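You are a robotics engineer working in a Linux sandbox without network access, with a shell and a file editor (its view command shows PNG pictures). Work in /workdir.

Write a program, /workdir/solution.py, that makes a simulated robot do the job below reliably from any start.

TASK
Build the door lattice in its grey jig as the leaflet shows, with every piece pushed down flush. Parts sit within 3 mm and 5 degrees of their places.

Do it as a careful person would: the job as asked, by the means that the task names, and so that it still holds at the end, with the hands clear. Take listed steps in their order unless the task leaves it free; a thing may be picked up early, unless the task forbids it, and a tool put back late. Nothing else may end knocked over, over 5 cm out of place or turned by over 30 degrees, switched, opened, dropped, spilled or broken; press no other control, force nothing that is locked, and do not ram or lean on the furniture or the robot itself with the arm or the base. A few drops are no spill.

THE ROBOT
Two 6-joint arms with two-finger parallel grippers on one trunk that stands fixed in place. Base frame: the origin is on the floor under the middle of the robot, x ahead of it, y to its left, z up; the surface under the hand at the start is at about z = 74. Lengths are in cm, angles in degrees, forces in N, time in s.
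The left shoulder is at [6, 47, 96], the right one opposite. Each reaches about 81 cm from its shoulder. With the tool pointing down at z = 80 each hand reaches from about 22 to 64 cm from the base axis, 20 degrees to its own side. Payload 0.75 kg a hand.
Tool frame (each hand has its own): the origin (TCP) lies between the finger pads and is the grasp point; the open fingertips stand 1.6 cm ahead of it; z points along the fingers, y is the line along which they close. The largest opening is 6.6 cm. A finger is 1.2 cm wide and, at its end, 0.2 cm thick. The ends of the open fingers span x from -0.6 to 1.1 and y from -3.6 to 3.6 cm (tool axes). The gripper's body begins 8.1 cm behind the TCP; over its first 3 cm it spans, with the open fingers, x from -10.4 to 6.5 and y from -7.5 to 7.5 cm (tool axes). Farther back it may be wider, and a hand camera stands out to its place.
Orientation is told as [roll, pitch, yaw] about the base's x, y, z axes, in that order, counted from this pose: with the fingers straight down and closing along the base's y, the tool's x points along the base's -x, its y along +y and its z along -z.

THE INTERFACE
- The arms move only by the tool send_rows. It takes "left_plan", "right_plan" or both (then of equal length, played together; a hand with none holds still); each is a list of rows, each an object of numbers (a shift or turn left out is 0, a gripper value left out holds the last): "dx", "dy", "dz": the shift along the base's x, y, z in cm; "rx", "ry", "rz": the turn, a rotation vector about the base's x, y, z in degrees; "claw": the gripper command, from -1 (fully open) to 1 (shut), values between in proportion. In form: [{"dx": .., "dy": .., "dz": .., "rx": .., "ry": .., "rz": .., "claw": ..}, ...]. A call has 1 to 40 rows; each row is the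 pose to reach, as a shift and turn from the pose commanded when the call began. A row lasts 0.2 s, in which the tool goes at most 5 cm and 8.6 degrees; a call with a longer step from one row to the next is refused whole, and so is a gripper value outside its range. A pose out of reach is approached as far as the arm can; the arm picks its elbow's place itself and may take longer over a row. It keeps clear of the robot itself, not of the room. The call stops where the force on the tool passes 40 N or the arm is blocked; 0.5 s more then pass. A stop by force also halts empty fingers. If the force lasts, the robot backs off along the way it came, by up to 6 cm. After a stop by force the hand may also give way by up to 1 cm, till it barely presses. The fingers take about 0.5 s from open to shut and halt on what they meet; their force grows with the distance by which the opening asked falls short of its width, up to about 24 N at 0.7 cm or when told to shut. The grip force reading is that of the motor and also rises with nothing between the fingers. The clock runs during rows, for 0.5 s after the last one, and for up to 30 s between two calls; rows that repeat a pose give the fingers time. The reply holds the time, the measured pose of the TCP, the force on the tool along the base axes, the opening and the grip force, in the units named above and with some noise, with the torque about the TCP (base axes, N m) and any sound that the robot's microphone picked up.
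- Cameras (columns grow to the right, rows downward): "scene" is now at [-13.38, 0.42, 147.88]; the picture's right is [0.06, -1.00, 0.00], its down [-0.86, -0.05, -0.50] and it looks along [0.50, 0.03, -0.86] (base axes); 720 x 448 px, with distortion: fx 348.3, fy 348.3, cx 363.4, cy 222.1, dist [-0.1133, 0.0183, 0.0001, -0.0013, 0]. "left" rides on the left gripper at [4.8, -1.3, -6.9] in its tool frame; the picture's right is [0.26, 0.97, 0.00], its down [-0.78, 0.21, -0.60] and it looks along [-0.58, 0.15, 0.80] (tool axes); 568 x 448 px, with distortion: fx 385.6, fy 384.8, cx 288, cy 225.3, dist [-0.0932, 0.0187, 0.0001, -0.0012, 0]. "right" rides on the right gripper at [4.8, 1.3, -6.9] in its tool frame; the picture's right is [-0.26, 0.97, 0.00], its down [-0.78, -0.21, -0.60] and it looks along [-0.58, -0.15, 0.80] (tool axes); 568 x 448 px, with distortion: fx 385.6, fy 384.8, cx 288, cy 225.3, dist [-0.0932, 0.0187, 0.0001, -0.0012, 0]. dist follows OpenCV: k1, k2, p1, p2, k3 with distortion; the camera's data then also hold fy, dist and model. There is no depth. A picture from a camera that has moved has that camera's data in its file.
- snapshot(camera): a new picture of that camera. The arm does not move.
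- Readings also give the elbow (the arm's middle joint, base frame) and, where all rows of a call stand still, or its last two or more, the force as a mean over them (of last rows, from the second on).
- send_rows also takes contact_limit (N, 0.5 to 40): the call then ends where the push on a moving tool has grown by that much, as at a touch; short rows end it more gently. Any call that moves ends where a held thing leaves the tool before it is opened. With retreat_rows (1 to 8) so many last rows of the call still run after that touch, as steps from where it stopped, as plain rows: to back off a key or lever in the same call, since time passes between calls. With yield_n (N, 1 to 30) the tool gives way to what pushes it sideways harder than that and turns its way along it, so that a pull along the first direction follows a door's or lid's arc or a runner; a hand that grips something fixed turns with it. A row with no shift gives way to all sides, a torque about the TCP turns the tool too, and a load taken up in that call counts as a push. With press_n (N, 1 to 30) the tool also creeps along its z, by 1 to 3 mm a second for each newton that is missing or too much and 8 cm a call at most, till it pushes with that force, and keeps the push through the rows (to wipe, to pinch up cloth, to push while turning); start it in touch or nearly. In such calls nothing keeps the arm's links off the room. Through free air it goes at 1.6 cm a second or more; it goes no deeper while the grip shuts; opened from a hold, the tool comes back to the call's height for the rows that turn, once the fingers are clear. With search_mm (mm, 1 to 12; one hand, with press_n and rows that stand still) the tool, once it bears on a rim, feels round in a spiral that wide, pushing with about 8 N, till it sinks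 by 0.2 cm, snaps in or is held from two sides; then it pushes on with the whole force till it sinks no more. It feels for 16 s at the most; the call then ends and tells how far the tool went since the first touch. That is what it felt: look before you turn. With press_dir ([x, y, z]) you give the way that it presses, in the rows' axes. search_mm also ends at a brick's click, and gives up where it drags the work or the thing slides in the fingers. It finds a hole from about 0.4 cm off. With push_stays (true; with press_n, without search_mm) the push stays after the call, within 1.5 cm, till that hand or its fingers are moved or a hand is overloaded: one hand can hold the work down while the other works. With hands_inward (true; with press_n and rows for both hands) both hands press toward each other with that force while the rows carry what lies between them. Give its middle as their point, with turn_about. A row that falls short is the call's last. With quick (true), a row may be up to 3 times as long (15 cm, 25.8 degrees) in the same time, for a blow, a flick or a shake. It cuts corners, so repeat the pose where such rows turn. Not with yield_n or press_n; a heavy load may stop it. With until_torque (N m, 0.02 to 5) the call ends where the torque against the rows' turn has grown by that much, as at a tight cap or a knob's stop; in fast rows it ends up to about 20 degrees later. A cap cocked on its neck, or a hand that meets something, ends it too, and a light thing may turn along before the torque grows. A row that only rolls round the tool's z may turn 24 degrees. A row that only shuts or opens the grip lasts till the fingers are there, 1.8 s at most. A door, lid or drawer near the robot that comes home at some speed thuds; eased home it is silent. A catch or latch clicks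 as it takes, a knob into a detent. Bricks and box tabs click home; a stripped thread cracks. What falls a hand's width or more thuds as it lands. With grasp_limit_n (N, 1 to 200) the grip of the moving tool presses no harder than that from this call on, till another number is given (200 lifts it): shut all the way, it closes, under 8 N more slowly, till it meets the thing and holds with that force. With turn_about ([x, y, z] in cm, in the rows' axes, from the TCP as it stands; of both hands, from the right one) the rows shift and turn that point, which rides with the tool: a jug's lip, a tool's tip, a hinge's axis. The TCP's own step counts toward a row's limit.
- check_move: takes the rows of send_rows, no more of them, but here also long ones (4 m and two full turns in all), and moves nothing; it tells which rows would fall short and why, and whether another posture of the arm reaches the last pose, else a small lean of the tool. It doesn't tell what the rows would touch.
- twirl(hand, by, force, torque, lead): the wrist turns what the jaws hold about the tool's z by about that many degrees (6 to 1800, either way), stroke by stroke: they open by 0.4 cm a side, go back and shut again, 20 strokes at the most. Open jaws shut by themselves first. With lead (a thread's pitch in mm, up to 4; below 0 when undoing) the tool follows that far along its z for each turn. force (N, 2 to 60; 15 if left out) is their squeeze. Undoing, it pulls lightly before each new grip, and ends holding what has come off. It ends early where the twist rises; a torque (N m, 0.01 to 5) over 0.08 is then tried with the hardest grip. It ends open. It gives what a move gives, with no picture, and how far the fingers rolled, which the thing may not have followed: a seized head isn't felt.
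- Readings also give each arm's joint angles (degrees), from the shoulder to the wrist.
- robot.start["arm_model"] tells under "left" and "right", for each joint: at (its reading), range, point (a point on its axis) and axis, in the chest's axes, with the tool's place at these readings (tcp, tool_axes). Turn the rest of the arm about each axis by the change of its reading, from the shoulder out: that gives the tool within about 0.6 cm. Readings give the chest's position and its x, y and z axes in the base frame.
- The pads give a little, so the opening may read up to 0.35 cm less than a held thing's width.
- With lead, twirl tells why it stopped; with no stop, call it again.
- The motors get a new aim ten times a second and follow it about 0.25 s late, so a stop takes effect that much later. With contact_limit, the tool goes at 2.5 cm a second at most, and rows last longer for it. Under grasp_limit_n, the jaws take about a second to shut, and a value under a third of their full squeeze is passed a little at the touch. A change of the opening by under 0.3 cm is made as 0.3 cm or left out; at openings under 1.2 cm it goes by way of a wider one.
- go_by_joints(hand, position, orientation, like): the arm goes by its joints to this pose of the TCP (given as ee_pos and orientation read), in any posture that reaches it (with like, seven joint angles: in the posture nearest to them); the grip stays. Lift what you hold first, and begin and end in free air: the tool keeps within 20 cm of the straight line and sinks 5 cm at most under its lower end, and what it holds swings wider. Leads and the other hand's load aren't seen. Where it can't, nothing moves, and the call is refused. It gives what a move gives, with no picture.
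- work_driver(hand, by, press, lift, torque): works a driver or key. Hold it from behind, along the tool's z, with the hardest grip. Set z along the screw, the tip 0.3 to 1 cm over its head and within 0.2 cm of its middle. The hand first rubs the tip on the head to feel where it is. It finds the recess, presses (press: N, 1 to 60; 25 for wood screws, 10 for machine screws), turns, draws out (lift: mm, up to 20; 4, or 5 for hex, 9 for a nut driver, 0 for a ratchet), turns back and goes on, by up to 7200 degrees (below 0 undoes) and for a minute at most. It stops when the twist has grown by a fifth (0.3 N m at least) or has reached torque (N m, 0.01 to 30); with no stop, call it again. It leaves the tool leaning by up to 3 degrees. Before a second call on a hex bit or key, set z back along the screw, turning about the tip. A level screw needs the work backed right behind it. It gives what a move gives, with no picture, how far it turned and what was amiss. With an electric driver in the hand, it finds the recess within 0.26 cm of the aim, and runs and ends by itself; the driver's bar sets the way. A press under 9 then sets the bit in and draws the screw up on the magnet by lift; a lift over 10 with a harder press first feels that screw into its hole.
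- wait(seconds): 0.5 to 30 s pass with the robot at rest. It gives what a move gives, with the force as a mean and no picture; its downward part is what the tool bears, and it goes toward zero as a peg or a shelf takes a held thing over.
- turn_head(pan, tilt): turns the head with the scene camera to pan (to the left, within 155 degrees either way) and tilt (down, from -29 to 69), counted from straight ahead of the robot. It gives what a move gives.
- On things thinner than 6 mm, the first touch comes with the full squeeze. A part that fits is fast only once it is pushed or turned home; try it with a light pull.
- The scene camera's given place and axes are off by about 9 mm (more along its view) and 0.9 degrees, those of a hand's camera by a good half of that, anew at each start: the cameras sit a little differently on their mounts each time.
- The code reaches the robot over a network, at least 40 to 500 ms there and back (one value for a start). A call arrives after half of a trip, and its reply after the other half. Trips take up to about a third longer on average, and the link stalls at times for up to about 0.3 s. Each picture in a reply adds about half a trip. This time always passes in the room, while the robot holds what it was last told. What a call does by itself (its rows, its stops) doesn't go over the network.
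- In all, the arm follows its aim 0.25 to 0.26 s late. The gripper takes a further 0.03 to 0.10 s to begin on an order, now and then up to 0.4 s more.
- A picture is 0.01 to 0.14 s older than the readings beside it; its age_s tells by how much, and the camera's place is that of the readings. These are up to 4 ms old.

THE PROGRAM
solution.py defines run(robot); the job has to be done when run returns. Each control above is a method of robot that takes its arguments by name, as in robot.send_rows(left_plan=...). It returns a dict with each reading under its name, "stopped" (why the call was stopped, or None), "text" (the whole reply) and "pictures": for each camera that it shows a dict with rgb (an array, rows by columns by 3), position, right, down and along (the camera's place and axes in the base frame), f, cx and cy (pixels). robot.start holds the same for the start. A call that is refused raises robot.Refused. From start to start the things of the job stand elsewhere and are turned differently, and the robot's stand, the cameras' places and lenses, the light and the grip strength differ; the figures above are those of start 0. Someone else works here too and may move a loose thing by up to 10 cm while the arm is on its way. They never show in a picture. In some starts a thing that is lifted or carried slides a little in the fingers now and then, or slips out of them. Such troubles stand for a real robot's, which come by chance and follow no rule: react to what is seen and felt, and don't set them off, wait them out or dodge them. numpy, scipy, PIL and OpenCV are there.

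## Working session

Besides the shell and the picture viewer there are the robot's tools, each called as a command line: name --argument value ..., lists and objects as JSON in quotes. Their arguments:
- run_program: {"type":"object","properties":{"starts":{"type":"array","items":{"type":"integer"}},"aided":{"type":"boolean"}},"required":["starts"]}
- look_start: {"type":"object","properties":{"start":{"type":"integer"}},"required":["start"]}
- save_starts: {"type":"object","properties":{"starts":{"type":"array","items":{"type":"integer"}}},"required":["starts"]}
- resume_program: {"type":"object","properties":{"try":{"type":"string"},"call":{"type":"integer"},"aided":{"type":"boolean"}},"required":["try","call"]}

Start 0 reads:
clock: 0.0
left_ee_pos: [27.99, 7.41, 107.12]
left_orientation: [1.1, 0.6, -0.3]
left_wrist_force: [-1.0, 0.5, 0.1]
left_torque: [-0.05, -0.02, -0.01]
left_grip_width: 6.6
left_finger_force: 0.1
left_joint angles: [60.9, 20.7, 0.0, 59.4, 0.1, 101.1, 60.6]
left_elbow: [13.89, 32.9, 121.99]
right_ee_pos: [36.82, -19.59, 98.74]
right_orientation: [-0.8, 0.9, 0.3]
right_wrist_force: [-0.7, -0.4, -0.6]
right_torque: [-0.01, 0.05, -0.04]
right_grip_width: 6.6
right_finger_force: 0.0
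right_joint angles: [41.7, 12.2, 0.0, 88.1, 0.0, 81.0, 41.4]
right_elbow: [15.09, -38.89, 124.09]
chest position: [-0.01, 0.01, 96.01]
chest axes: [[1.0, 0.0, 0.0], [0.0, 1.0, 0.0], [0.0, 0.0, 1.0]]
head pan, tilt: [3.3, 59.8]
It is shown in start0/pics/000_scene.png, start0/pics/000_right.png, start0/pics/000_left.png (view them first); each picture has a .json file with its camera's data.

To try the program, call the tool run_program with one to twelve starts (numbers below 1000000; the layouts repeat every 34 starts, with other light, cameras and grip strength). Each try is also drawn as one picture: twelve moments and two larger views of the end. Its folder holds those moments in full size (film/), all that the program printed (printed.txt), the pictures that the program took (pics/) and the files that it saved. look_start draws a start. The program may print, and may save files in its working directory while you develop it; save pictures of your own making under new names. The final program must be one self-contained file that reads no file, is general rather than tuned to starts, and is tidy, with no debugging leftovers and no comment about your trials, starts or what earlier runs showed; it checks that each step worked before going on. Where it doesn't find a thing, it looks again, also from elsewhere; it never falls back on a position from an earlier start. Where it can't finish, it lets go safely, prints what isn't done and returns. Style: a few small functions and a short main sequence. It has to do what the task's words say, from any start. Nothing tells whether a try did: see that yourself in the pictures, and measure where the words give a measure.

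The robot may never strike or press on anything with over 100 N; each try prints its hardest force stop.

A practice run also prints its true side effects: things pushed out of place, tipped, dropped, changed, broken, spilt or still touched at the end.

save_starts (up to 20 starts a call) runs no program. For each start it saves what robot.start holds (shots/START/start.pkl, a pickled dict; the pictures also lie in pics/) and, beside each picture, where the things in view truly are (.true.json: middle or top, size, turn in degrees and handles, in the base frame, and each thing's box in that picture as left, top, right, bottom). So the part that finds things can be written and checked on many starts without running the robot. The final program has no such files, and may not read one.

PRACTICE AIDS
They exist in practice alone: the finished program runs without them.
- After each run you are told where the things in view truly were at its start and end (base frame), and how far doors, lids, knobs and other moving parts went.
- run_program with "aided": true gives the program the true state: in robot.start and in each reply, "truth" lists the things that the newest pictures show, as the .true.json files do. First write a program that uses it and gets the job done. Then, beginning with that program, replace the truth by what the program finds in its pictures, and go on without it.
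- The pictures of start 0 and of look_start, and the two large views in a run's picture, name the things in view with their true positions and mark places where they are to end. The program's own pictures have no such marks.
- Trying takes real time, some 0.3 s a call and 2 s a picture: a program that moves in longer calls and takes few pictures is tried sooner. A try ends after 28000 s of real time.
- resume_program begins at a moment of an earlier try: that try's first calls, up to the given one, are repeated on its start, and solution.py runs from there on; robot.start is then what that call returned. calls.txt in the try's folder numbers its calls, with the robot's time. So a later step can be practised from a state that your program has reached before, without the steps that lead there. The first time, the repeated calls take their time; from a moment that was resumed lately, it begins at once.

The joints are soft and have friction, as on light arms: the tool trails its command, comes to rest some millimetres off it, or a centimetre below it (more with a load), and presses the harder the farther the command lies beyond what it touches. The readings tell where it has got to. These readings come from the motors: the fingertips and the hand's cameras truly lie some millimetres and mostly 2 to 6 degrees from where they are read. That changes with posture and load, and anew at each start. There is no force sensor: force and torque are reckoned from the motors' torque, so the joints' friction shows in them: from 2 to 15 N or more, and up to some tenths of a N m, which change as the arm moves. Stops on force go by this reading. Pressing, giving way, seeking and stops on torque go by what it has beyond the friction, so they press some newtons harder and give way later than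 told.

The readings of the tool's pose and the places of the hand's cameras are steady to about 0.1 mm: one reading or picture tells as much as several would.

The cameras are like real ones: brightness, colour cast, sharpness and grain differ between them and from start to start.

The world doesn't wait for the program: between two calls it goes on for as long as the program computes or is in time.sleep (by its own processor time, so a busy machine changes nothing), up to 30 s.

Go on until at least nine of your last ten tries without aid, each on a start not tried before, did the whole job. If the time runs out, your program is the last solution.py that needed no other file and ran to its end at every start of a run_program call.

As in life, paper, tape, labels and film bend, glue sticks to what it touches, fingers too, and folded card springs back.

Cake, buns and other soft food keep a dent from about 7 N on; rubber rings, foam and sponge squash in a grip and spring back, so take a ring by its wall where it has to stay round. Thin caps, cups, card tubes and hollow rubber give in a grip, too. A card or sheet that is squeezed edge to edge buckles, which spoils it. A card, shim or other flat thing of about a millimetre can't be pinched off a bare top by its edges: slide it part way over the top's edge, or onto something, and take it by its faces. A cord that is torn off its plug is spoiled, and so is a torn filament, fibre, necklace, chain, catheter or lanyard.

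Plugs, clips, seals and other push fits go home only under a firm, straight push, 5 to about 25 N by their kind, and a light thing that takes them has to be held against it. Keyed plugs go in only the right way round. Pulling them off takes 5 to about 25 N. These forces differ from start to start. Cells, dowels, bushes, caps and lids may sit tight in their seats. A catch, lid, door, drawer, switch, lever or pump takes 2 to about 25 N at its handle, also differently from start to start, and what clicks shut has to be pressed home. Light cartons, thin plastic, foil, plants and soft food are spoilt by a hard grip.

```bash
cd /workdir; ls -laR . | head -50; cat start0/pics/*.json
```

```text
.:
total 16
drwxr-xr-x  4 agent agent 4096 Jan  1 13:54 .
drwxr-xr-x 22 root  root  4096 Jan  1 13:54 ..
drwxr-xr-x  2 agent agent 4096 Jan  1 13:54 pics
drwxr-xr-x  3 agent agent 4096 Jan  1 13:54 start0

./pics:
total 8
drwxr-xr-x 2 agent agent 4096 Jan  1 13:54 .
drwxr-xr-x 4 agent agent 4096 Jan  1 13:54 ..

./start0:
total 12
drwxr-xr-x 3 agent agent 4096 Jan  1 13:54 .
drwxr-xr-x 4 agent agent 4096 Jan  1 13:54 ..
drwxr-xr-x 2 agent agent 4096 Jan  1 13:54 pics

./start0/pics:
total 972
drwxr-xr-x 2 agent agent   4096 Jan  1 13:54 .
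drwxr-xr-x 3 agent agent   4096 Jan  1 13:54 ..
-rw-r--r-- 1 agent agent    273 Jan  1  1970 000_left.json
-rw-r--r-- 1 agent agent 294621 Jan  1  1970 000_left.png
-rw-r--r-- 1 agent agent    278 Jan  1  1970 000_right.json
-rw-r--r-- 1 agent agent 305567 Jan  1  1970 000_right.png
-rw-r--r-- 1 agent agent    273 Jan  1  1970 000_scene.json
-rw-r--r-- 1 agent agent 370967 Jan  1  1970 000_scene.png
{"position": [23.31, 6.04, 114.12], "right": [-0.2512, 0.9677, 0.0201], "down": [0.7829, 0.191, 0.5921], "along": [0.5692, 0.1645, -0.8056], "f": 385.6, "cx": 288.0, "cy": 225.3, "fy": 384.8, "dist": [-0.0932, 0.0187, 0.0001, -0.0012, 0], "model": "radial", "age_s": 0.039}{"position": [32.16, -18.26, 105.75], "right": [0.2514, 0.9677, -0.0186], "down": [0.7854, -0.1927, 0.5883], "along": [0.5656, -0.1625, -0.8084], "f": 385.6, "cx": 288.0, "cy": 225.3, "fy": 384.8, "dist": [-0.0932, 0.0187, 0.0001, -0.0012, 0], "model": "radial", "age_s": 0.034}{"position": [-13.38, 0.42, 147.88], "right": [0.0569, -0.9984, 0.0], "down": [-0.863, -0.0492, -0.5028], "along": [0.502, 0.0286, -0.8644], "f": 348.3, "cx": 363.4, "cy": 222.1, "fy": 348.3, "dist": [-0.1133, 0.0183, 0.0001, -0.0013, 0], "model": "radial", "age_s": 0.028}
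```

View /workdir/start0/pics/000_scene.png

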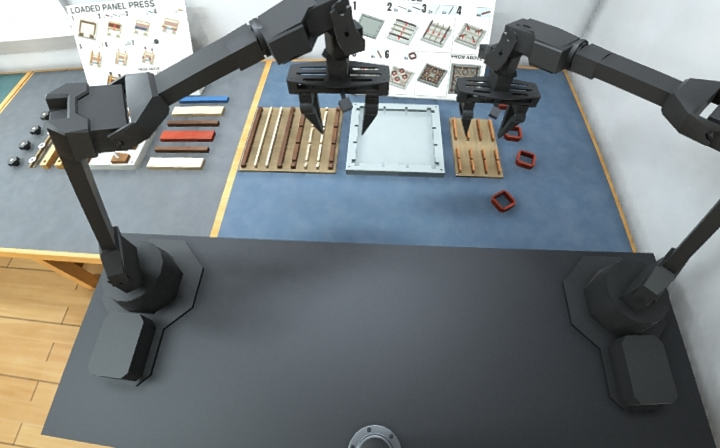

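View /workdir/start0/pics/000_right.png

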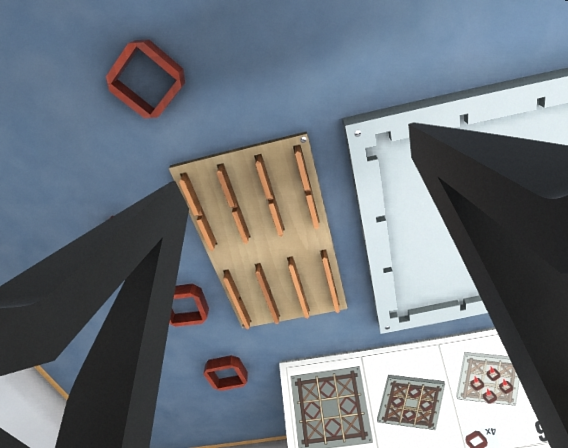

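View /workdir/start0/pics/000_left.png

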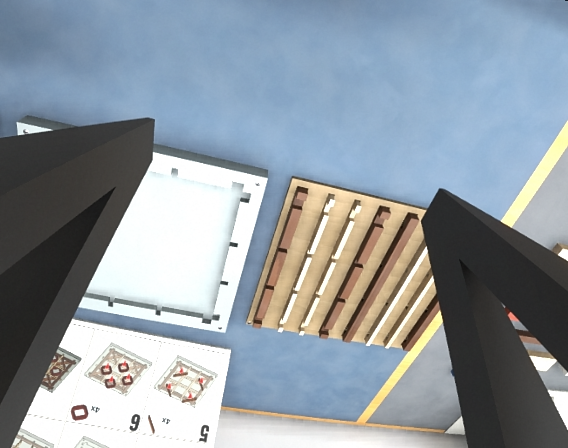

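look_start --start 0

```text
clock: 0.0
left_ee_pos: [27.99, 7.41, 107.12]
left_orientation: [1.1, 0.6, -0.3]
left_wrist_force: [-1.0, 0.5, 0.1]
left_torque: [-0.05, -0.02, -0.01]
left_grip_width: 6.6
left_finger_force: 0.1
left_joint angles: [60.9, 20.7, 0.0, 59.4, 0.1, 101.1, 60.6]
left_elbow: [13.89, 32.9, 121.99]
right_ee_pos: [36.82, -19.59, 98.74]
right_orientation: [-0.8, 0.9, 0.3]
right_wrist_force: [-0.7, -0.4, -0.6]
right_torque: [-0.01, 0.05, -0.04]
right_grip_width: 6.6
right_finger_force: 0.0
right_joint angles: [41.7, 12.2, 0.0, 88.1, 0.0, 81.0, 41.4]
right_elbow: [15.09, -38.89, 124.09]
chest position: [-0.01, 0.01, 96.01]
chest axes: [[1.0, 0.0, 0.0], [0.0, 1.0, 0.0], [0.0, 0.0, 1.0]]
head pan, tilt: [3.3, 59.8]
pictures: runs/001_start0/pics/000_scene.png, runs/001_start0/pics/000_right.png, runs/001_start0/pics/000_left.png
```

save_starts --starts '[0,1,2,3,4,5,6,7,8,9,10,11,12,13,14,15,16,17,18,19]'

```text
shots/0: start.pkl, 
shots/1: start.pkl, 
shots/2: start.pkl, 
shots/3: start.pkl, 
shots/4: start.pkl, 
shots/5: start.pkl, 
shots/6: start.pkl, 
shots/7: start.pkl, 
shots/8: start.pkl, 
shots/9: start.pkl, 
shots/10: start.pkl, 
shots/11: start.pkl, 
shots/12: start.pkl, 
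shots/13: start.pkl, 
shots/14: start.pkl, 
shots/15: start.pkl, 
shots/16: start.pkl, 
shots/17: start.pkl, 
shots/18: start.pkl, 
shots/19: start.pkl, 
```

```bash
cd /workdir; ls -R shots/0 runs; cat shots/0/pics/000_scene.true.json; python3 -c "
import pickle
s=pickle.load(open('shots/0/start.pkl','rb'))
for k,v in s.items():
    if k=='pictures':
        for c,p in v.items(): print(c,{a:(b if a!='rgb' else b.shape) for a,b in p.items()})
    else: print(k,v)
"; nproc; free -g; python3 -V; pip list 2>/dev/null
```

```text
runs:
001_start0

runs/001_start0:
pics

runs/001_start0/pics:
000_left.json
000_left.png
000_right.json
000_right.png
000_scene.json
000_scene.png

shots/0:
pics
start.pkl

shots/0/pics:
000_left.json
000_left.png
000_right.json
000_right.png
000_scene.json
000_scene.png
stopped None
text clock: 0.0
left_ee_pos: [27.99, 7.41, 107.12]
left_orientation: [1.1, 0.6, -0.3]
left_wrist_force: [-1.0, 0.5, 0.1]
left_torque: [-0.05, -0.02, -0.01]
left_grip_width: 6.6
left_finger_force: 0.1
left_joint angles: [60.9, 20.7, 0.0, 59.4, 0.1, 101.1, 60.6]
left_elbow: [13.89, 32.9, 121.99]
right_ee_pos: [36.82, -19.59, 98.74]
right_orientation: [-0.8, 0.9, 0.3]
right_wrist_force: [-0.7, -0.4, -0.6]
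right_torque: [-0.01, 0.05, -0.04]
right_grip_width: 6.6
right_finger_force: 0.0
right_joint angles: [41.7, 12.2, 0.0, 88.1, 0.0, 81.0, 41.4]
right_elbow: [15.09, -38.89, 124.09]
chest position: [-0.01, 0.01, 96.01]
chest axes: [[1.0, 0.0, 0.0], [0.0, 1.0, 0.0], [0.0, 0.0, 1.0]]
head pan, tilt: [3.3, 59.8]
clock 0.0
left_ee_pos [27.99, 7.41, 107.12]
left_orientation [1.1, 0.6, -0.3]
left_wrist_force [-1.0, 0.5, 0.1]
left_torque [-0.05, -0.02, -0.01]
left_grip_width 6.6
left_finger_force 0.1
left_joint angles [60.9, 20.7, 0.0, 59.4, 0.1, 101.1, 60.6]
left_elbow [13.89, 32.9, 121.99]
right_ee_pos [36.82, -19.59, 98.74]
right_orientation [-0.8, 0.9, 0.3]
right_wrist_force [-0.7, -0.4, -0.6]
right_torque [-0.01, 0.05, -0.04]
right_grip_width 6.6
right_finger_force 0.0
right_joint angles [41.7, 12.2, 0.0, 88.1, 0.0, 81.0, 41.4]
right_elbow [15.09, -38.89, 124.09]
chest position [-0.01, 0.01, 96.01]
chest axes [[1.0, 0.0, 0.0], [0.0, 1.0, 0.0], [0.0, 0.0, 1.0]]
head pan, tilt [3.3, 59.8]
scene {'position': array([-13.38,   0.42, 147.88]), 'right': array([ 0.0569, -0.9984,  0.    ]), 'down': array([-0.863 , -0.0492, -0.5028]), 'along': array([ 0.502 ,  0.0286, -0.8644]), 'f': 348.3, 'cx': 363.4, 'cy': 222.1, 'fy': 348.3, 'dist': array([-1.133e-01,  1.830e-02,  1.000e-04, -1.300e-03,  0.000e+00]), 'model': 'radial', 'age_s': 0.028, 'rgb': (448, 720, 3)}
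right {'position': array([ 32.16, -18.26, 105.75]), 'right': array([ 0.2514,  0.9677, -0.0186]), 'down': array([ 0.7854, -0.1927,  0.5883]), 'along': array([ 0.5656, -0.1625, -0.8084]), 'f': 385.6, 'cx': 288.0, 'cy': 225.3, 'fy': 384.8, 'dist': array([-0.0932,  0.0187,  0.0001, -0.0012,  0.    ]), 'model': 'radial', 'age_s': 0.034, 'rgb': (448, 568, 3)}
left {'position': array([ 23.31,   6.04, 114.12]), 'right': array([-0.2512,  0.9677,  0.0201]), 'down': array([0.7829, 0.191 , 0.5921]), 'along': array([ 0.5692,  0.1645, -0.8056]), 'f': 385.6, 'cx': 288.0, 'cy': 225.3, 'fy': 384.8, 'dist': array([-0.0932,  0.0187,  0.0001, -0.0012,  0.    ]), 'model': 'radial', 'age_s': 0.039, 'rgb': (448, 568, 3)}
arm_model {'left': {'at': [60.93, 20.71, 0.0, 59.44, 0.06, 101.11, 60.62], 'range': [[-175.0, 175.0], [-104.0, 70.0], [0.0, 0.0], [2.0, 178.0], [-175.0, 175.0], [-105.0, 126.0], [-175.0, 175.0]], 'point': [[6.0, 47.0, -4.8], [6.0, 47.0, 0.0], [6.0, 47.0, 0.0], [13.86, 32.86, 25.95], [23.44, 15.64, 29.38], [28.23, 7.02, 31.09], [28.1, 7.22, 20.61]], 'axis': [[0.0, 0.0, -1.0], [0.874, 0.4859, 0.0], [0.0, 0.0, 0.0], [0.874, 0.4859, 0.0], [-0.4788, 0.8611, -0.171], [0.8741, 0.4858, -0.0011], [0.0116, -0.0187, 0.9998]], 'slides': [False, False, False, False, False, False, False], 'tcp': [28.0, 7.4, 11.12], 'tool_axes': [[-0.9999, 0.0047, 0.0109], [0.0049, 0.9998, 0.0186], [-0.0108, 0.0187, -0.9998]]}, 'right': {'at': [41.67, 12.2, 0.0, 88.07, -0.02, 80.96, 41.36], 'range': [[-175.0, 175.0], [-104.0, 70.0], [0.0, 0.0], [2.0, 178.0], [-175.0, 175.0], [-105.0, 126.0], [-175.0, 175.0]], 'point': [[6.0, -47.0, -4.81], [6.0, -47.0, 0.0], [6.0, -47.0, 0.0], [15.08, -38.92, 28.06], [29.79, -25.83, 24.5], [37.14, -19.29, 22.71], [36.97, -19.44, 12.24]], 'axis': [[0.0, 0.0, 1.0], [-0.6648, 0.747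, 0.0], [0.0, 0.0, 0.0], [-0.6648, 0.747, 0.0], [0.735, 0.6541, -0.1784], [-0.6648, 0.747, -0.0003], [-0.0159, -0.0145, -0.9998]], 'slides': [False, False, False, False, False, False, False], 'tcp': [36.83, -19.58, 2.74], 'tool_axes': [[-0.9999, -0.0044, 0.0152], [-0.0047, 0.9999, -0.0144], [-0.0151, -0.0145, -0.9998]]}}
2
               total        used        free      shared  buff/cache   available
Mem:               3           0           3           0           0           3
Swap:              0           0           0
Python 3.13.15cat: shots/0/pics/000_scene.true.json: No such file or directory
```

View /workdir/runs/001_start0/pics/000_scene.png

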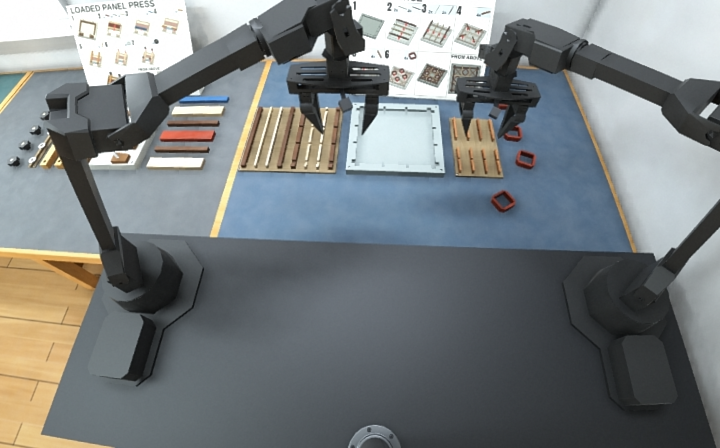

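```bash
cd /workdir; find shots -name "*true*" | head; mkdir -p tmp; python3 -c "
import cv2, numpy as np
print(cv2.__version__)
import scipy; print(scipy.__version__, np.__version__)
for part in range(2):
    ims=[cv2.imread(f'shots/{i}/pics/000_scene.png')[0:290] for i in range(part*10,part*10+10)]
    rows=[np.hstack(ims[i:i+2]) for i in range(0,10,2)]
    cv2.imwrite(f'tmp/m{part}.png',np.vstack(rows))
"; grep -h -E "left_ee_pos|right_ee_pos|head" -r /dev/null; python3 -c "
import pickle
for i in range(20):
    s=pickle.load(open(f'/workdir/shots/{i}/start.pkl','rb'))
    print(i,s['left_ee_pos'],s['right_ee_pos'],s['head pan, tilt'],s['chest position'],s['scene']['position'],s['scene']['f'],s['left']['f'],s['right']['f'], s['left']['rgb'].shape,s['scene']['rgb'].shape, 'truth' in s)
"
```

```text
4.12.0
1.16.1 2.3.5Traceback (most recent call last):
  File "<string>", line 5, in <module>
    print(i,s['left_ee_pos'],s['right_ee_pos'],s['head pan, tilt'],s['chest position'],s['scene']['position'],s['scene']['f'],s['left']['f'],s['right']['f'], s['left']['rgb'].shape,s['scene']['rgb'].shape, 'truth' in s)
                                                                                       ~^^^^^^^^^
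KeyError: 'scene'
```

View /workdir/tmp/m0.png

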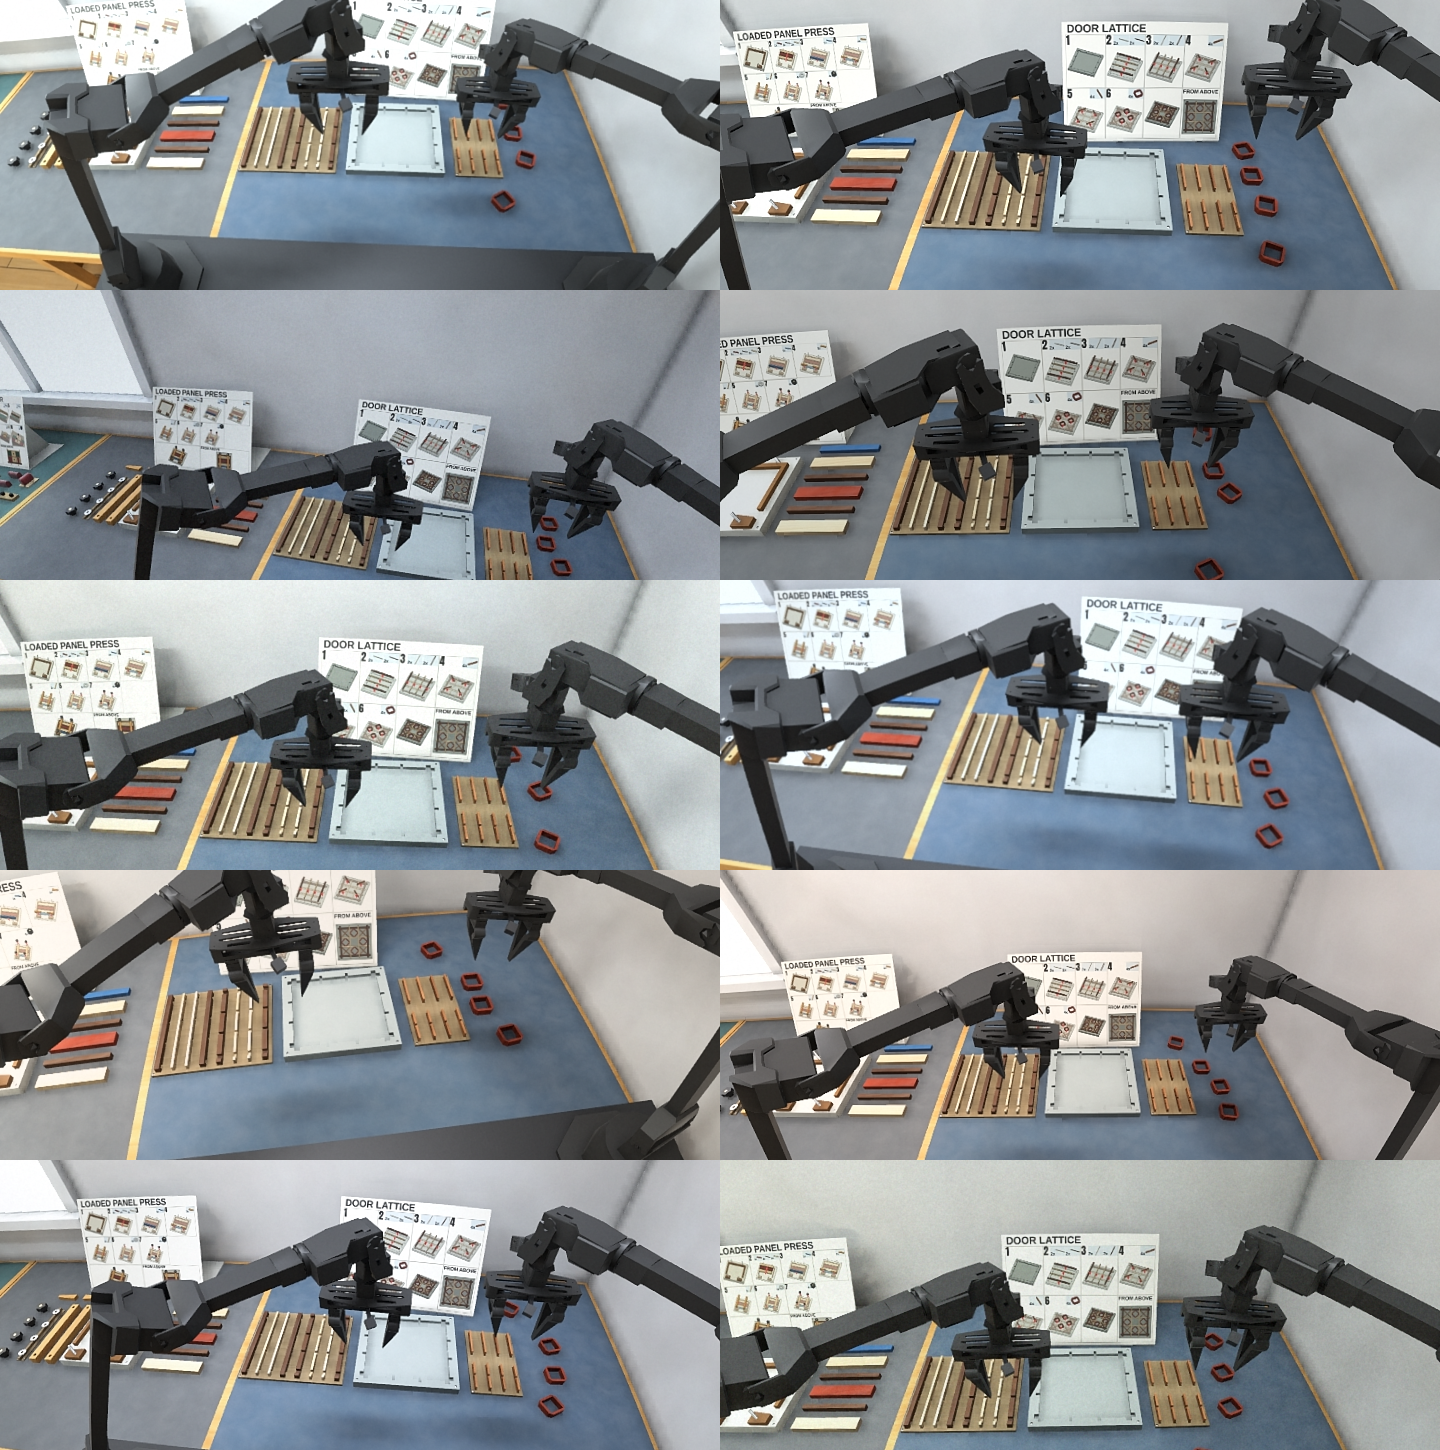

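View /workdir/tmp/m1.png

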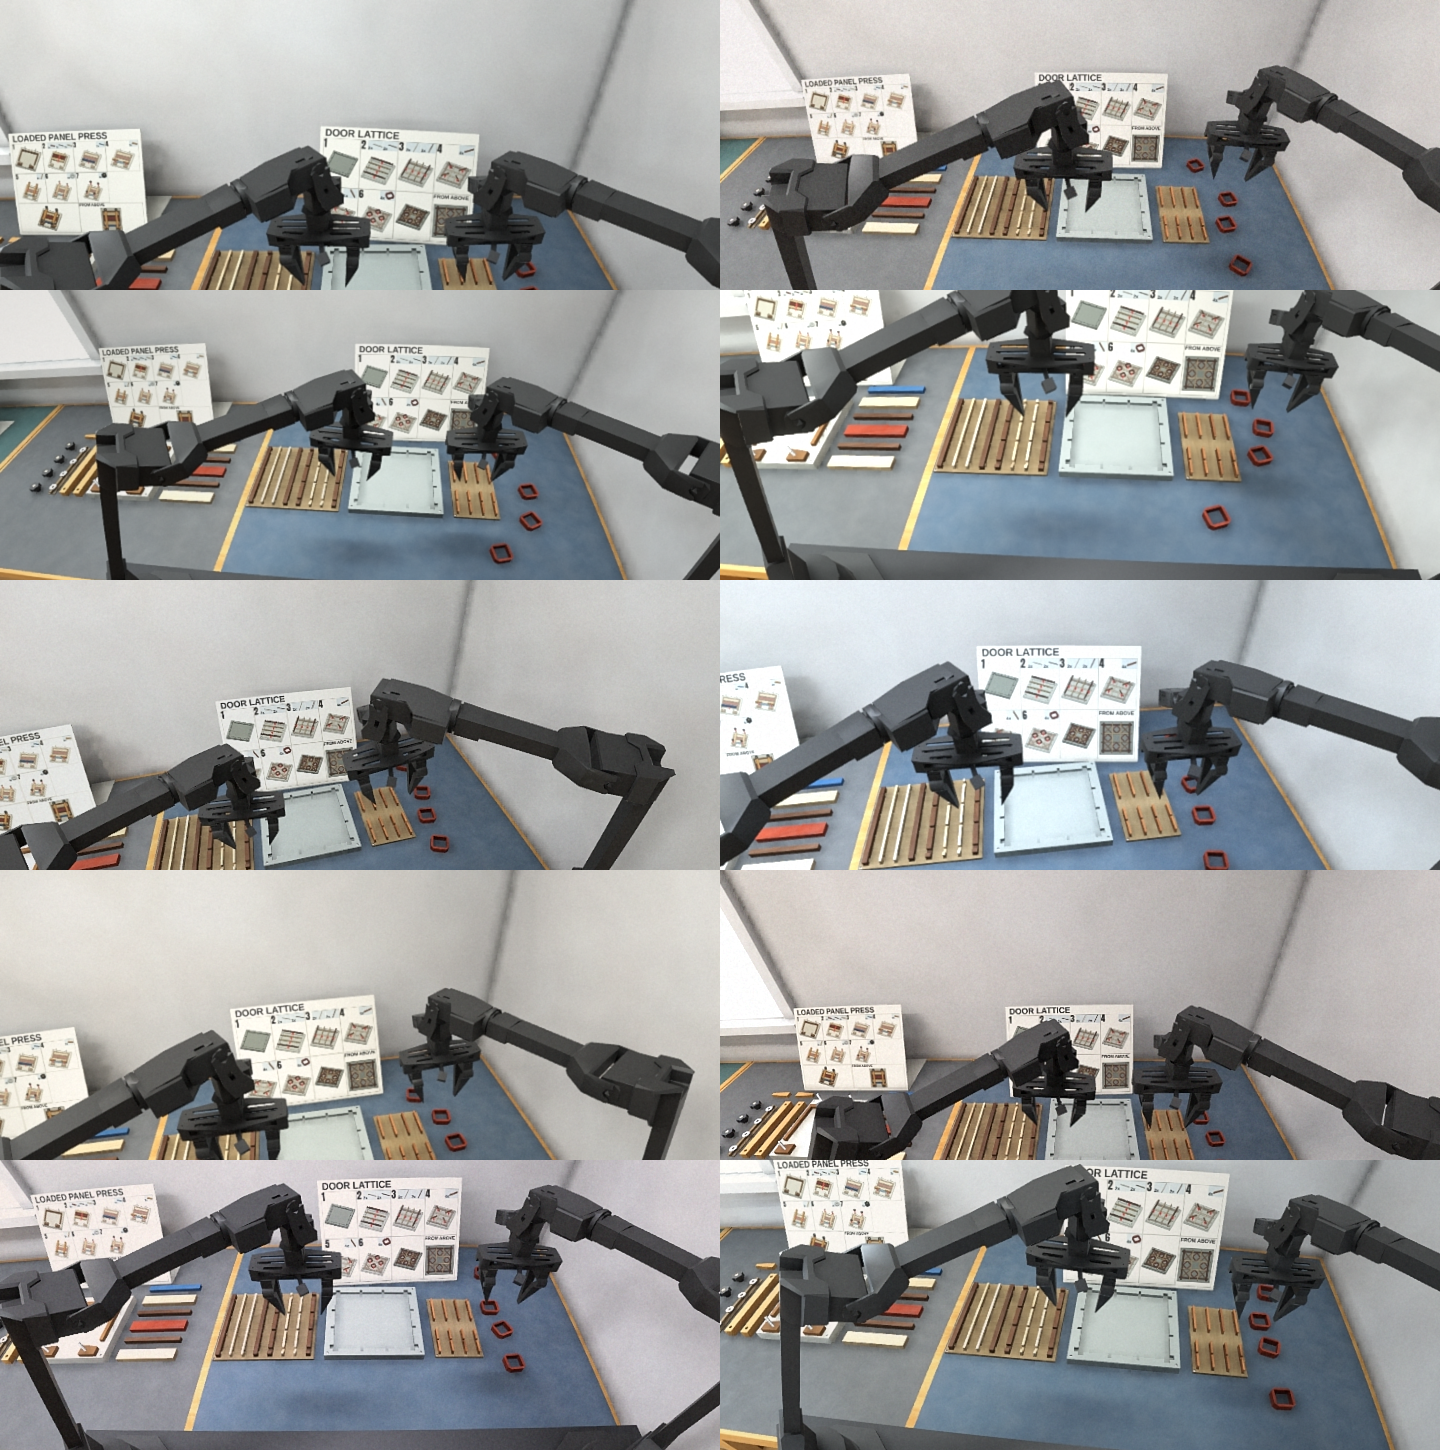

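```bash
cd /workdir; python3 -c "
import pickle
for i in range(20):
    s=pickle.load(open(f'/workdir/shots/{i}/start.pkl','rb')); p=s['pictures']
    print(i,s['left_ee_pos'],s['right_ee_pos'],s['head pan, tilt'],s['chest position'],p['scene']['position'],p['scene']['f'],p['left']['f'],p['right']['f'], p['left']['rgb'].shape,p['scene']['rgb'].shape, 'truth' in s, p['left']['dist'])
print(s.keys())
"
cat > solution.py <<'EOF'
import numpy as np, json
def run(robot):
    s = robot.start
    print(s.keys())
    print(json.dumps(s.get('truth'), indent=0, default=str))
    print([m for m in dir(robot)])
    r = robot.snapshot(camera='scene')
    print(r.keys()); print(r['text'])
    r = robot.send_rows(left_plan=[{'dz':1}])
    print(r.keys()); print(r['text']); print(r['pictures'].keys())
EOF
```

```text
0 [27.99, 7.41, 107.12] [36.82, -19.59, 98.74] [3.3, 59.8] [-0.01, 0.01, 96.01] [-13.38   0.42 147.88] 348.3 385.6 385.6 (448, 568, 3) (448, 720, 3) False [-0.0932  0.0187  0.0001 -0.0012  0.    ]
1 [34.07, 9.12, 98.49] [40.78, -28.53, 106.31] [3.2, 51.6] [0.02, -0.0, 96.0] [-12.36   0.47 149.01] 409.4 385.6 385.6 (448, 568, 3) (448, 720, 3) False [-0.0932  0.0187  0.0001 -0.0012  0.    ]
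2 [34.41, 7.66, 97.23] [37.34, -24.41, 105.27] [10.7, 43.9] [-0.0, 0.01, 95.99] [-11.71   1.7  150.19] 339.5 385.6 385.6 (448, 568, 3) (448, 720, 3) False [-0.0932  0.0187  0.0001 -0.0012  0.    ]
3 [26.96, 10.62, 106.65] [36.5, -20.25, 103.21] [-1.3, 50.5] [-0.0, -0.01, 96.0] [-12.23  -0.2  149.15] 405.9 385.6 385.6 (448, 568, 3) (448, 720, 3) False [-0.0932  0.0187  0.0001 -0.0012  0.    ]
4 [34.25, 8.32, 99.18] [34.8, -23.1, 104.57] [1.6, 47.3] [-0.02, -0.01, 96.02] [-11.9    0.25 149.64] 411.5 385.6 385.6 (448, 568, 3) (448, 720, 3) False [-0.0932  0.0187  0.0001 -0.0012  0.    ]
5 [34.07, 9.28, 102.38] [31.6, -15.79, 104.21] [6.4, 54.6] [0.01, 0.01, 95.98] [-12.75   0.89 148.57] 382.7 385.6 385.6 (448, 568, 3) (448, 720, 3) False [-0.0932  0.0187  0.0001 -0.0012  0.    ]
6 [34.69, 6.66, 103.56] [44.1, -32.26, 99.34] [-7.7, 57.2] [-0.0, 0.0, 96.0] [-13.09  -1.02 148.22] 408.3 385.6 385.6 (448, 568, 3) (448, 720, 3) False [-0.0932  0.0187  0.0001 -0.0012  0.    ]
7 [33.45, 11.6, 102.46] [45.91, -32.55, 98.32] [0.0, 49.8] [-0.01, -0.0, 95.98] [-12.16  -0.   149.25] 332.3 385.6 385.6 (448, 568, 3) (448, 720, 3) False [-0.0932  0.0187  0.0001 -0.0012  0.    ]
8 [34.72, 6.58, 100.7] [36.43, -20.52, 103.61] [5.9, 52.1] [-0.01, -0.01, 96.0] [-12.46   0.85 148.93] 371.1 385.6 385.6 (448, 568, 3) (448, 720, 3) False [-0.0932  0.0187  0.0001 -0.0012  0.    ]
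9 [33.91, 9.73, 99.16] [34.17, -24.13, 105.23] [-1.7, 46.9] [0.01, -0.01, 96.0] [-11.85  -0.26 149.71] 397.4 385.6 385.6 (448, 568, 3) (448, 720, 3) False [-0.0932  0.0187  0.0001 -0.0012  0.    ]
10 [34.71, 6.31, 101.74] [36.53, -20.2, 100.53] [0.0, 39.3] [0.01, 0.0, 96.01] [-1.1160e+01  1.0000e-02  1.5093e+02] 409.7 385.6 385.6 (448, 568, 3) (448, 720, 3) False [-0.0932  0.0187  0.0001 -0.0012  0.    ]
11 [28.27, 5.98, 106.03] [39.37, -28.04, 104.23] [2.3, 49.4] [-0.01, -0.02, 96.0] [-12.12   0.35 149.33] 331.8 385.6 385.6 (448, 568, 3) (448, 720, 3) False [-0.0932  0.0187  0.0001 -0.0012  0.    ]
12 [34.43, 7.81, 100.31] [37.01, -19.2, 98.52] [4.7, 53.3] [-0.01, 0.01, 95.99] [-12.57   0.66 148.76] 332.4 385.6 385.6 (448, 568, 3) (448, 720, 3) False [-0.0932  0.0187  0.0001 -0.0012  0.    ]
13 [33.87, 9.98, 104.11] [43.58, -30.62, 98.77] [3.7, 57.8] [-0.01, -0.0, 95.98] [-13.12   0.48 148.13] 391.4 385.6 385.6 (448, 568, 3) (448, 720, 3) False [-0.0932  0.0187  0.0001 -0.0012  0.    ]
14 [34.14, 8.8, 97.69] [30.24, -18.34, 107.08] [-14.6, 45.3] [0.01, 0.02, 95.99] [-11.98  -2.26 149.95] 336.9 385.6 385.6 (448, 568, 3) (448, 720, 3) False [-0.0932  0.0187  0.0001 -0.0012  0.    ]
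15 [34.23, 8.74, 103.19] [34.02, -24.28, 101.41] [-7.7, 47.6] [0.01, 0.02, 96.0] [-12.    -1.17 149.6 ] 409.5 385.6 385.6 (448, 568, 3) (448, 720, 3) False [-0.0932  0.0187  0.0001 -0.0012  0.    ]
16 [27.8, 8.21, 105.42] [42.48, -27.59, 101.89] [-11.5, 40.0] [-0.01, 0.0, 96.01] [-11.41  -1.89 150.8 ] 382.6 385.6 385.6 (448, 568, 3) (448, 720, 3) False [-0.0932  0.0187  0.0001 -0.0012  0.    ]
17 [34.81, 5.83, 102.66] [31.59, -15.82, 106.05] [0.0, 41.2] [0.01, 0.0, 96.0] [-11.31  -0.   150.62] 331.9 385.6 385.6 (448, 568, 3) (448, 720, 3) False [-0.0932  0.0187  0.0001 -0.0012  0.    ]
18 [33.46, 11.38, 103.1] [37.93, -28.07, 101.85] [0.2, 56.5] [0.01, 0.0, 96.01] [-1.2940e+01  2.0000e-02  1.4831e+02] 357.0 385.6 385.6 (448, 568, 3) (448, 720, 3) False [-0.0932  0.0187  0.0001 -0.0012  0.    ]
19 [34.64, 6.86, 102.83] [40.12, -26.0, 98.7] [6.2, 54.8] [-0.02, 0.0, 95.99] [-12.78   0.86 148.53] 391.7 385.6 385.6 (448, 568, 3) (448, 720, 3) False [-0.0932  0.0187  0.0001 -0.0012  0.    ]
dict_keys(['stopped', 'text', 'clock', 'left_ee_pos', 'left_orientation', 'left_wrist_force', 'left_torque', 'left_grip_width', 'left_finger_force', 'left_joint angles', 'left_elbow', 'right_ee_pos', 'right_orientation', 'right_wrist_force', 'right_torque', 'right_grip_width', 'right_finger_force', 'right_joint angles', 'right_elbow', 'chest position', 'chest axes', 'head pan, tilt', 'pictures', 'arm_model'])
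```

run_program --starts '[0]' --aided true

```text
start 0: the program ran to its end; ended at 2 s after 2 calls; force stops 0; side effects: none; picture: runs/003_start0/film.png
truly, at the start (base frame, cm): 
truly, at the end (base frame, cm): 
dict_keys(['stopped', 'text', 'clock', 'left_ee_pos', 'left_orientation', 'left_wrist_force', 'left_torque', 'left_grip_width', 'left_finger_force', 'left_joint angles', 'left_elbow', 'right_ee_pos', 'right_orientation', 'right_wrist_force', 'right_torque', 'right_grip_width', 'right_finger_force', 'right_joint angles', 'right_elbow', 'chest position', 'chest axes', 'head pan, tilt', 'truth', 'pictures', 'arm_model'])
[]
['Refused', '__class__', '__copy__', '__deepcopy__', '__delattr__', '__dict__', '__dir__', '__doc__', '__eq__', '__firstlineno__', '__format__', '__ge__', '__getattr__', '__getattribute__', '__getstate__', '__gt__', '__hash__', '__init__', '__init_subclass__', '__le__', '__lt__', '__module__', '__ne__', '__new__', '__reduce__', '__reduce_ex__', '__repr__', '__setattr__', '__sizeof__', '__static_attributes__', '__str__', '__subclasshook__', '__weakref__', '_answer', '_n', 'start']
dict_keys(['stopped', 'text', 'taken', 'truth', 'pictures'])
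taken
dict_keys(['stopped', 'text', 'clock', 'left_ee_pos', 'left_orientation', 'left_wrist_force', 'left_torque', 'left_grip_width', 'left_finger_force', 'left_joint angles', 'left_elbow', 'right_ee_pos', 'right_orientation', 'right_wrist_force', 'right_torque', 'right_grip_width', 'right_finger_force', 'right_joint angles', 'right_elbow', "left joints allow a turn about the tool's z of", 'chest position', 'chest axes', 'head pan, tilt', 'truth', 'pictures'])
clock: 1.6
left_ee_pos: [27.9, 7.55, 107.97]
left_orientation: [1.1, 0.7, -0.3]
left_wrist_force: [-4.5, 8.2, -5.4]
left_torque: [-0.06, -0.14, 0.08]
left_grip_width: 6.6
left_finger_force: 0.1
left_joint angles: [60.9, 20.7, 0.0, 57.8, 0.1, 102.9, 60.6]
left_elbow: [13.89, 32.9, 121.99]
right_ee_pos: [36.84, -19.56, 98.74]
right_orientation: [-0.7, 0.8, 0.3]
right_wrist_force: [2.8, 1.2, 1.5]
right_torque: [-0.1, 0.02, 0.0]
right_grip_width: 6.6
right_finger_force: 0.0
right_joint angles: [41.7, 12.2, 0.0, 88.1, 0.0, 80.8, 41.4]
right_elbow: [15.09, -38.89, 124.09]
left joints allow a turn about the tool's z of: [230.0, -110.0]
chest position: [-0.01, 0.01, 96.01]
chest axes: [[1.0, 0.0, 0.0], [0.0, 1.0, 0.0], [0.0, 0.0, 1.0]]
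head pan, tilt: [3.3, 59.8]
dict_keys([])
```

```bash
cd /workdir; mkdir -p dev; cat > dev/base0.py <<'EOF'
import numpy as np, json, pickle
from scipy.spatial.transform import Rotation as Rot
R0 = np.diag([-1., 1., -1.])
def ori(rpy): return Rot.from_euler('xyz', rpy, degrees=True).as_matrix() @ R0
LOG = []
class Arm:
    def __init__(s, robot, name):
        s.robot, s.name = robot, name
        s.r = robot.start
        s.p = np.array(s.r[name+'_ee_pos'], float); s.R = ori(s.r[name+'_orientation'])
    def rows(s, p, R, step=3.0, turn=7.0, hold=0):
        d = np.array(p, float)-s.p; w = Rot.from_matrix(R @ s.R.T).as_rotvec(degrees=True)
        n = int(max(1, np.ceil(np.linalg.norm(d)/step), np.ceil(np.linalg.norm(w)/turn)))
        return [dict(zip(('dx','dy','dz','rx','ry','rz'), map(float, np.r_[d, w]*min(i, n)/n))) for i in range(1, n+1+hold)]
    def go(s, p, R=None, claw=None, step=3.0, turn=7.0, hold=0, **kw):
        R = s.R if R is None else R
        rows = s.rows(p, R, step, turn, hold)
        if claw is not None:
            for r in rows: r['claw'] = claw
        s.r = s.robot.send_rows(**{s.name+'_plan': rows}, **kw)
        s.p, s.R = np.array(p, float), R
        r = s.r; n = s.name
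        print(n, 'cmd', np.round(s.p, 2), np.round(Rot.from_matrix(R@R0).as_euler('xyz', degrees=True),1), 'got', r[n+'_ee_pos'], r[n+'_orientation'], 'F', r[n+'_wrist_force'], 'q', r[n+'_joint angles'], 'w', r[n+'_grip_width'], r['stopped'] or '')
        return s.r
    def snap(s, tag='', cam=None):
        pic = s.robot.snapshot(camera=cam or s.name)['pictures'][cam or s.name]
        LOG.append(dict(tag=tag, cam=cam or s.name, pic=pic, r={k:v for k,v in s.r.items() if k not in('pictures',)}, p=s.p, R=s.R))
        return pic
def dump(): pickle.dump(LOG, open('log.pkl','wb'))
EOF
cat dev/base0.py > solution.py; cat >> solution.py <<'EOF'
def run(robot):
    L, R = Arm(robot,'left'), Arm(robot,'right')
    L.go([35,35,100], ori([0,0,0]))
    R.go([35,-40,100], ori([0,0,0]))
    robot.turn_head(pan=0, tilt=45)
    R.snap('scene','scene')
    R.go([50,-20,100], ori([0,-20,10]))
    R.snap('a')
    for p,o in [([62,-12,96],[0,-35,10]), ([68,-14,94],[0,-45,10]), ([68,-4,94],[0,-50,15]), ([68,-14,88],[0,-45,10]),([68,-5,88],[0,-50,15]),([68,-20,94],[0,-45,10]),([68,-20,88],[0,-45,10])]:
        R.go(p, ori(o)); R.snap('leaf')
    R.go([50,-20,100], ori([0,-20,10]))
    R.go([35,-40,100], ori([0,0,0]))
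    dump()
EOF
```

```text
(no output)
```

run_program --starts '[0]'

```text
start 0: the program ran to its end; ended at 31 s after 22 calls; force stops 0; side effects: none; picture: runs/004_start0/film.png
truly, at the start (base frame, cm): 
truly, at the end (base frame, cm): 
left cmd [ 35.  35. 100.] [0. 0. 0.] got [34.96, 34.91, 100.27] [-0.6, 0.4, 0.2] F [6.8, -4.2, 2.5] q [22.2, -7.3, 0.0, 109.4, 0.8, 78.1, 22.2] w 6.6 
right cmd [ 35. -40. 100.] [0. 0. 0.] got [35.14, -39.73, 100.27] [0.5, 0.2, -0.4] F [7.1, 2.0, 1.5] q [13.7, -9.9, 0.0, 112.1, 0.5, 77.9, 14.0] w 6.6 
right cmd [ 50. -20. 100.] [ -0. -20.  10.] got [49.73, -20.28, 99.75] [0.2, -19.2, 10.2] F [-7.8, -6.2, -3.1] q [34.4, 19.1, 0.0, 78.2, -8.3, 65.4, 26.4] w 6.6 
right cmd [ 62. -12.  96.] [ -0. -35.  10.] got [61.77, -12.37, 95.22] [-0.2, -33.8, 10.3] F [-11.7, -9.7, -1.8] q [36.1, 45.3, 0.0, 46.7, -16.8, 58.1, 30.9] w 6.6 
right cmd [ 68. -14.  94.] [  0. -45.  10.] got [67.64, -14.09, 93.18] [-0.1, -43.7, 10.6] F [-10.9, -7.8, -0.2] q [32.3, 50.8, 0.0, 44.5, -21.2, 45.3, 31.4] w 6.6 
right cmd [68. -4. 94.] [  0. -50.  15.] got [67.83, -7.56, 93.0] [-0.1, -47.4, 13.7] F [-7.9, -5.7, 1.4] q [37.1, 66.3, 0.0, 16.1, -21.1, 54.6, 28.9] w 6.6 
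right cmd [ 68. -14.  88.] [  0. -45.  10.] got [67.64, -17.56, 85.81] [-0.8, -41.7, 9.5] F [14.6, 7.8, -3.4] q [29.6, 51.7, 0.0, 56.2, -24.8, 35.0, 36.0] w 6.6 
right cmd [68. -5. 88.] [  0. -50.  15.] got [67.51, -8.54, 87.05] [0.6, -47.3, 13.4] F [-13.9, -11.4, 0.7] q [36.4, 60.9, 0.0, 38.2, -26.4, 38.8, 37.1] w 6.6 
right cmd [ 68. -20.  94.] [  0. -45.  10.] got [67.91, -23.4, 92.13] [0.1, -42.0, 8.5] F [13.2, 7.0, -0.9] q [23.9, 41.3, 0.0, 63.4, -17.5, 35.6, 25.9] w 6.6 
right cmd [ 68. -20.  88.] [  0. -45.  10.] got [67.84, -23.45, 88.08] [0.4, -43.2, 8.6] F [2.4, 0.5, 2.6] q [23.9, 43.5, 0.0, 68.0, -21.7, 28.0, 30.6] w 6.6 
right cmd [ 50. -20. 100.] [ -0. -20.  10.] got [50.28, -23.43, 99.32] [-0.7, -17.9, 8.6] F [9.5, 5.5, 1.2] q [30.9, 17.8, 0.0, 80.7, -8.0, 65.3, 24.7] w 6.6 
right cmd [ 35. -40. 100.] [0. 0. 0.] got [35.09, -43.29, 100.23] [-0.6, 1.3, -1.3] F [7.3, 1.7, 1.8] q [7.5, -10.3, 0.0, 112.6, -0.3, 79.2, 8.9] w 6.6
```

```bash
cd /workdir; ls runs/004_start0 runs/004_start0/*; cat runs/004_start0/calls.txt; cat > dev/mont.py <<'EOF'
import sys, cv2, numpy as np
def mont(ims, cols, out, rot=False, scale=1):
    ims=[cv2.imread(i) if isinstance(i,str) else i for i in ims]
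    if rot: ims=[i[::-1,::-1] for i in ims]
    h=max(i.shape[0] for i in ims); w=max(i.shape[1] for i in ims)
    ims=[cv2.copyMakeBorder(np.ascontiguousarray(i),0,h-i.shape[0],0,w-i.shape[1],cv2.BORDER_CONSTANT) for i in ims]
    while len(ims)%cols: ims.append(np.zeros_like(ims[0]))
    m=np.vstack([np.hstack(ims[i:i+cols]) for i in range(0,len(ims),cols)])
    if scale!=1: m=cv2.resize(m,None,fx=scale,fy=scale,interpolation=cv2.INTER_CUBIC if scale>1 else cv2.INTER_AREA)
    cv2.imwrite(out,m)
if __name__=='__main__':
    mont(sys.argv[5:], int(sys.argv[2]), sys.argv[1], sys.argv[3]=='1', float(sys.argv[4]))
EOF
python3 dev/mont.py tmp/a.png 3 1 1 $(ls runs/004_start0/pics/*right.png | tail -8)
```

```text
runs/004_start0/calls.txt
runs/004_start0/film.png
runs/004_start0/log.pkl
runs/004_start0/printed.txt
runs/004_start0/solution.py

runs/004_start0:
calls.txt
film
film.png
log.pkl
pics
printed.txt
solution.py

runs/004_start0/film:
00_0s.png
01_6s.png
02_6s.png
03_7s.png
04_12s.png
05_12s.png
06_18s.png
07_18s.png
08_24s.png
09_31s.png
10_31s.png
11_31s.png

runs/004_start0/pics:
000_left.json
000_left.png
000_right.json
000_right.png
000_scene.json
000_scene.png
005_scene.json
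005_scene.png
007_right.json
007_right.png
010_right.json
010_right.png
012_right.json
012_right.png
014_right.json
014_right.png
017_right.json
017_right.png
019_right.json
019_right.png
021_right.json
021_right.png
024_right.json
024_right.png
1 2.7 s send_rows
2 5.0 s send_rows
3 6.5 s turn_head
4 6.8 s snapshot
5 9.7 s send_rows
6 10.1 s snapshot
7 12.1 s send_rows
8 12.5 s snapshot
9 14.1 s send_rows
10 14.5 s snapshot
11 16.2 s send_rows
12 16.6 s snapshot
13 18.5 s send_rows
14 18.8 s snapshot
15 20.5 s send_rows
16 20.9 s snapshot
17 23.1 s send_rows
18 23.6 s snapshot
19 25.0 s send_rows
20 25.3 s snapshot
21 28.0 s send_rows
22 30.6 s send_rows
```

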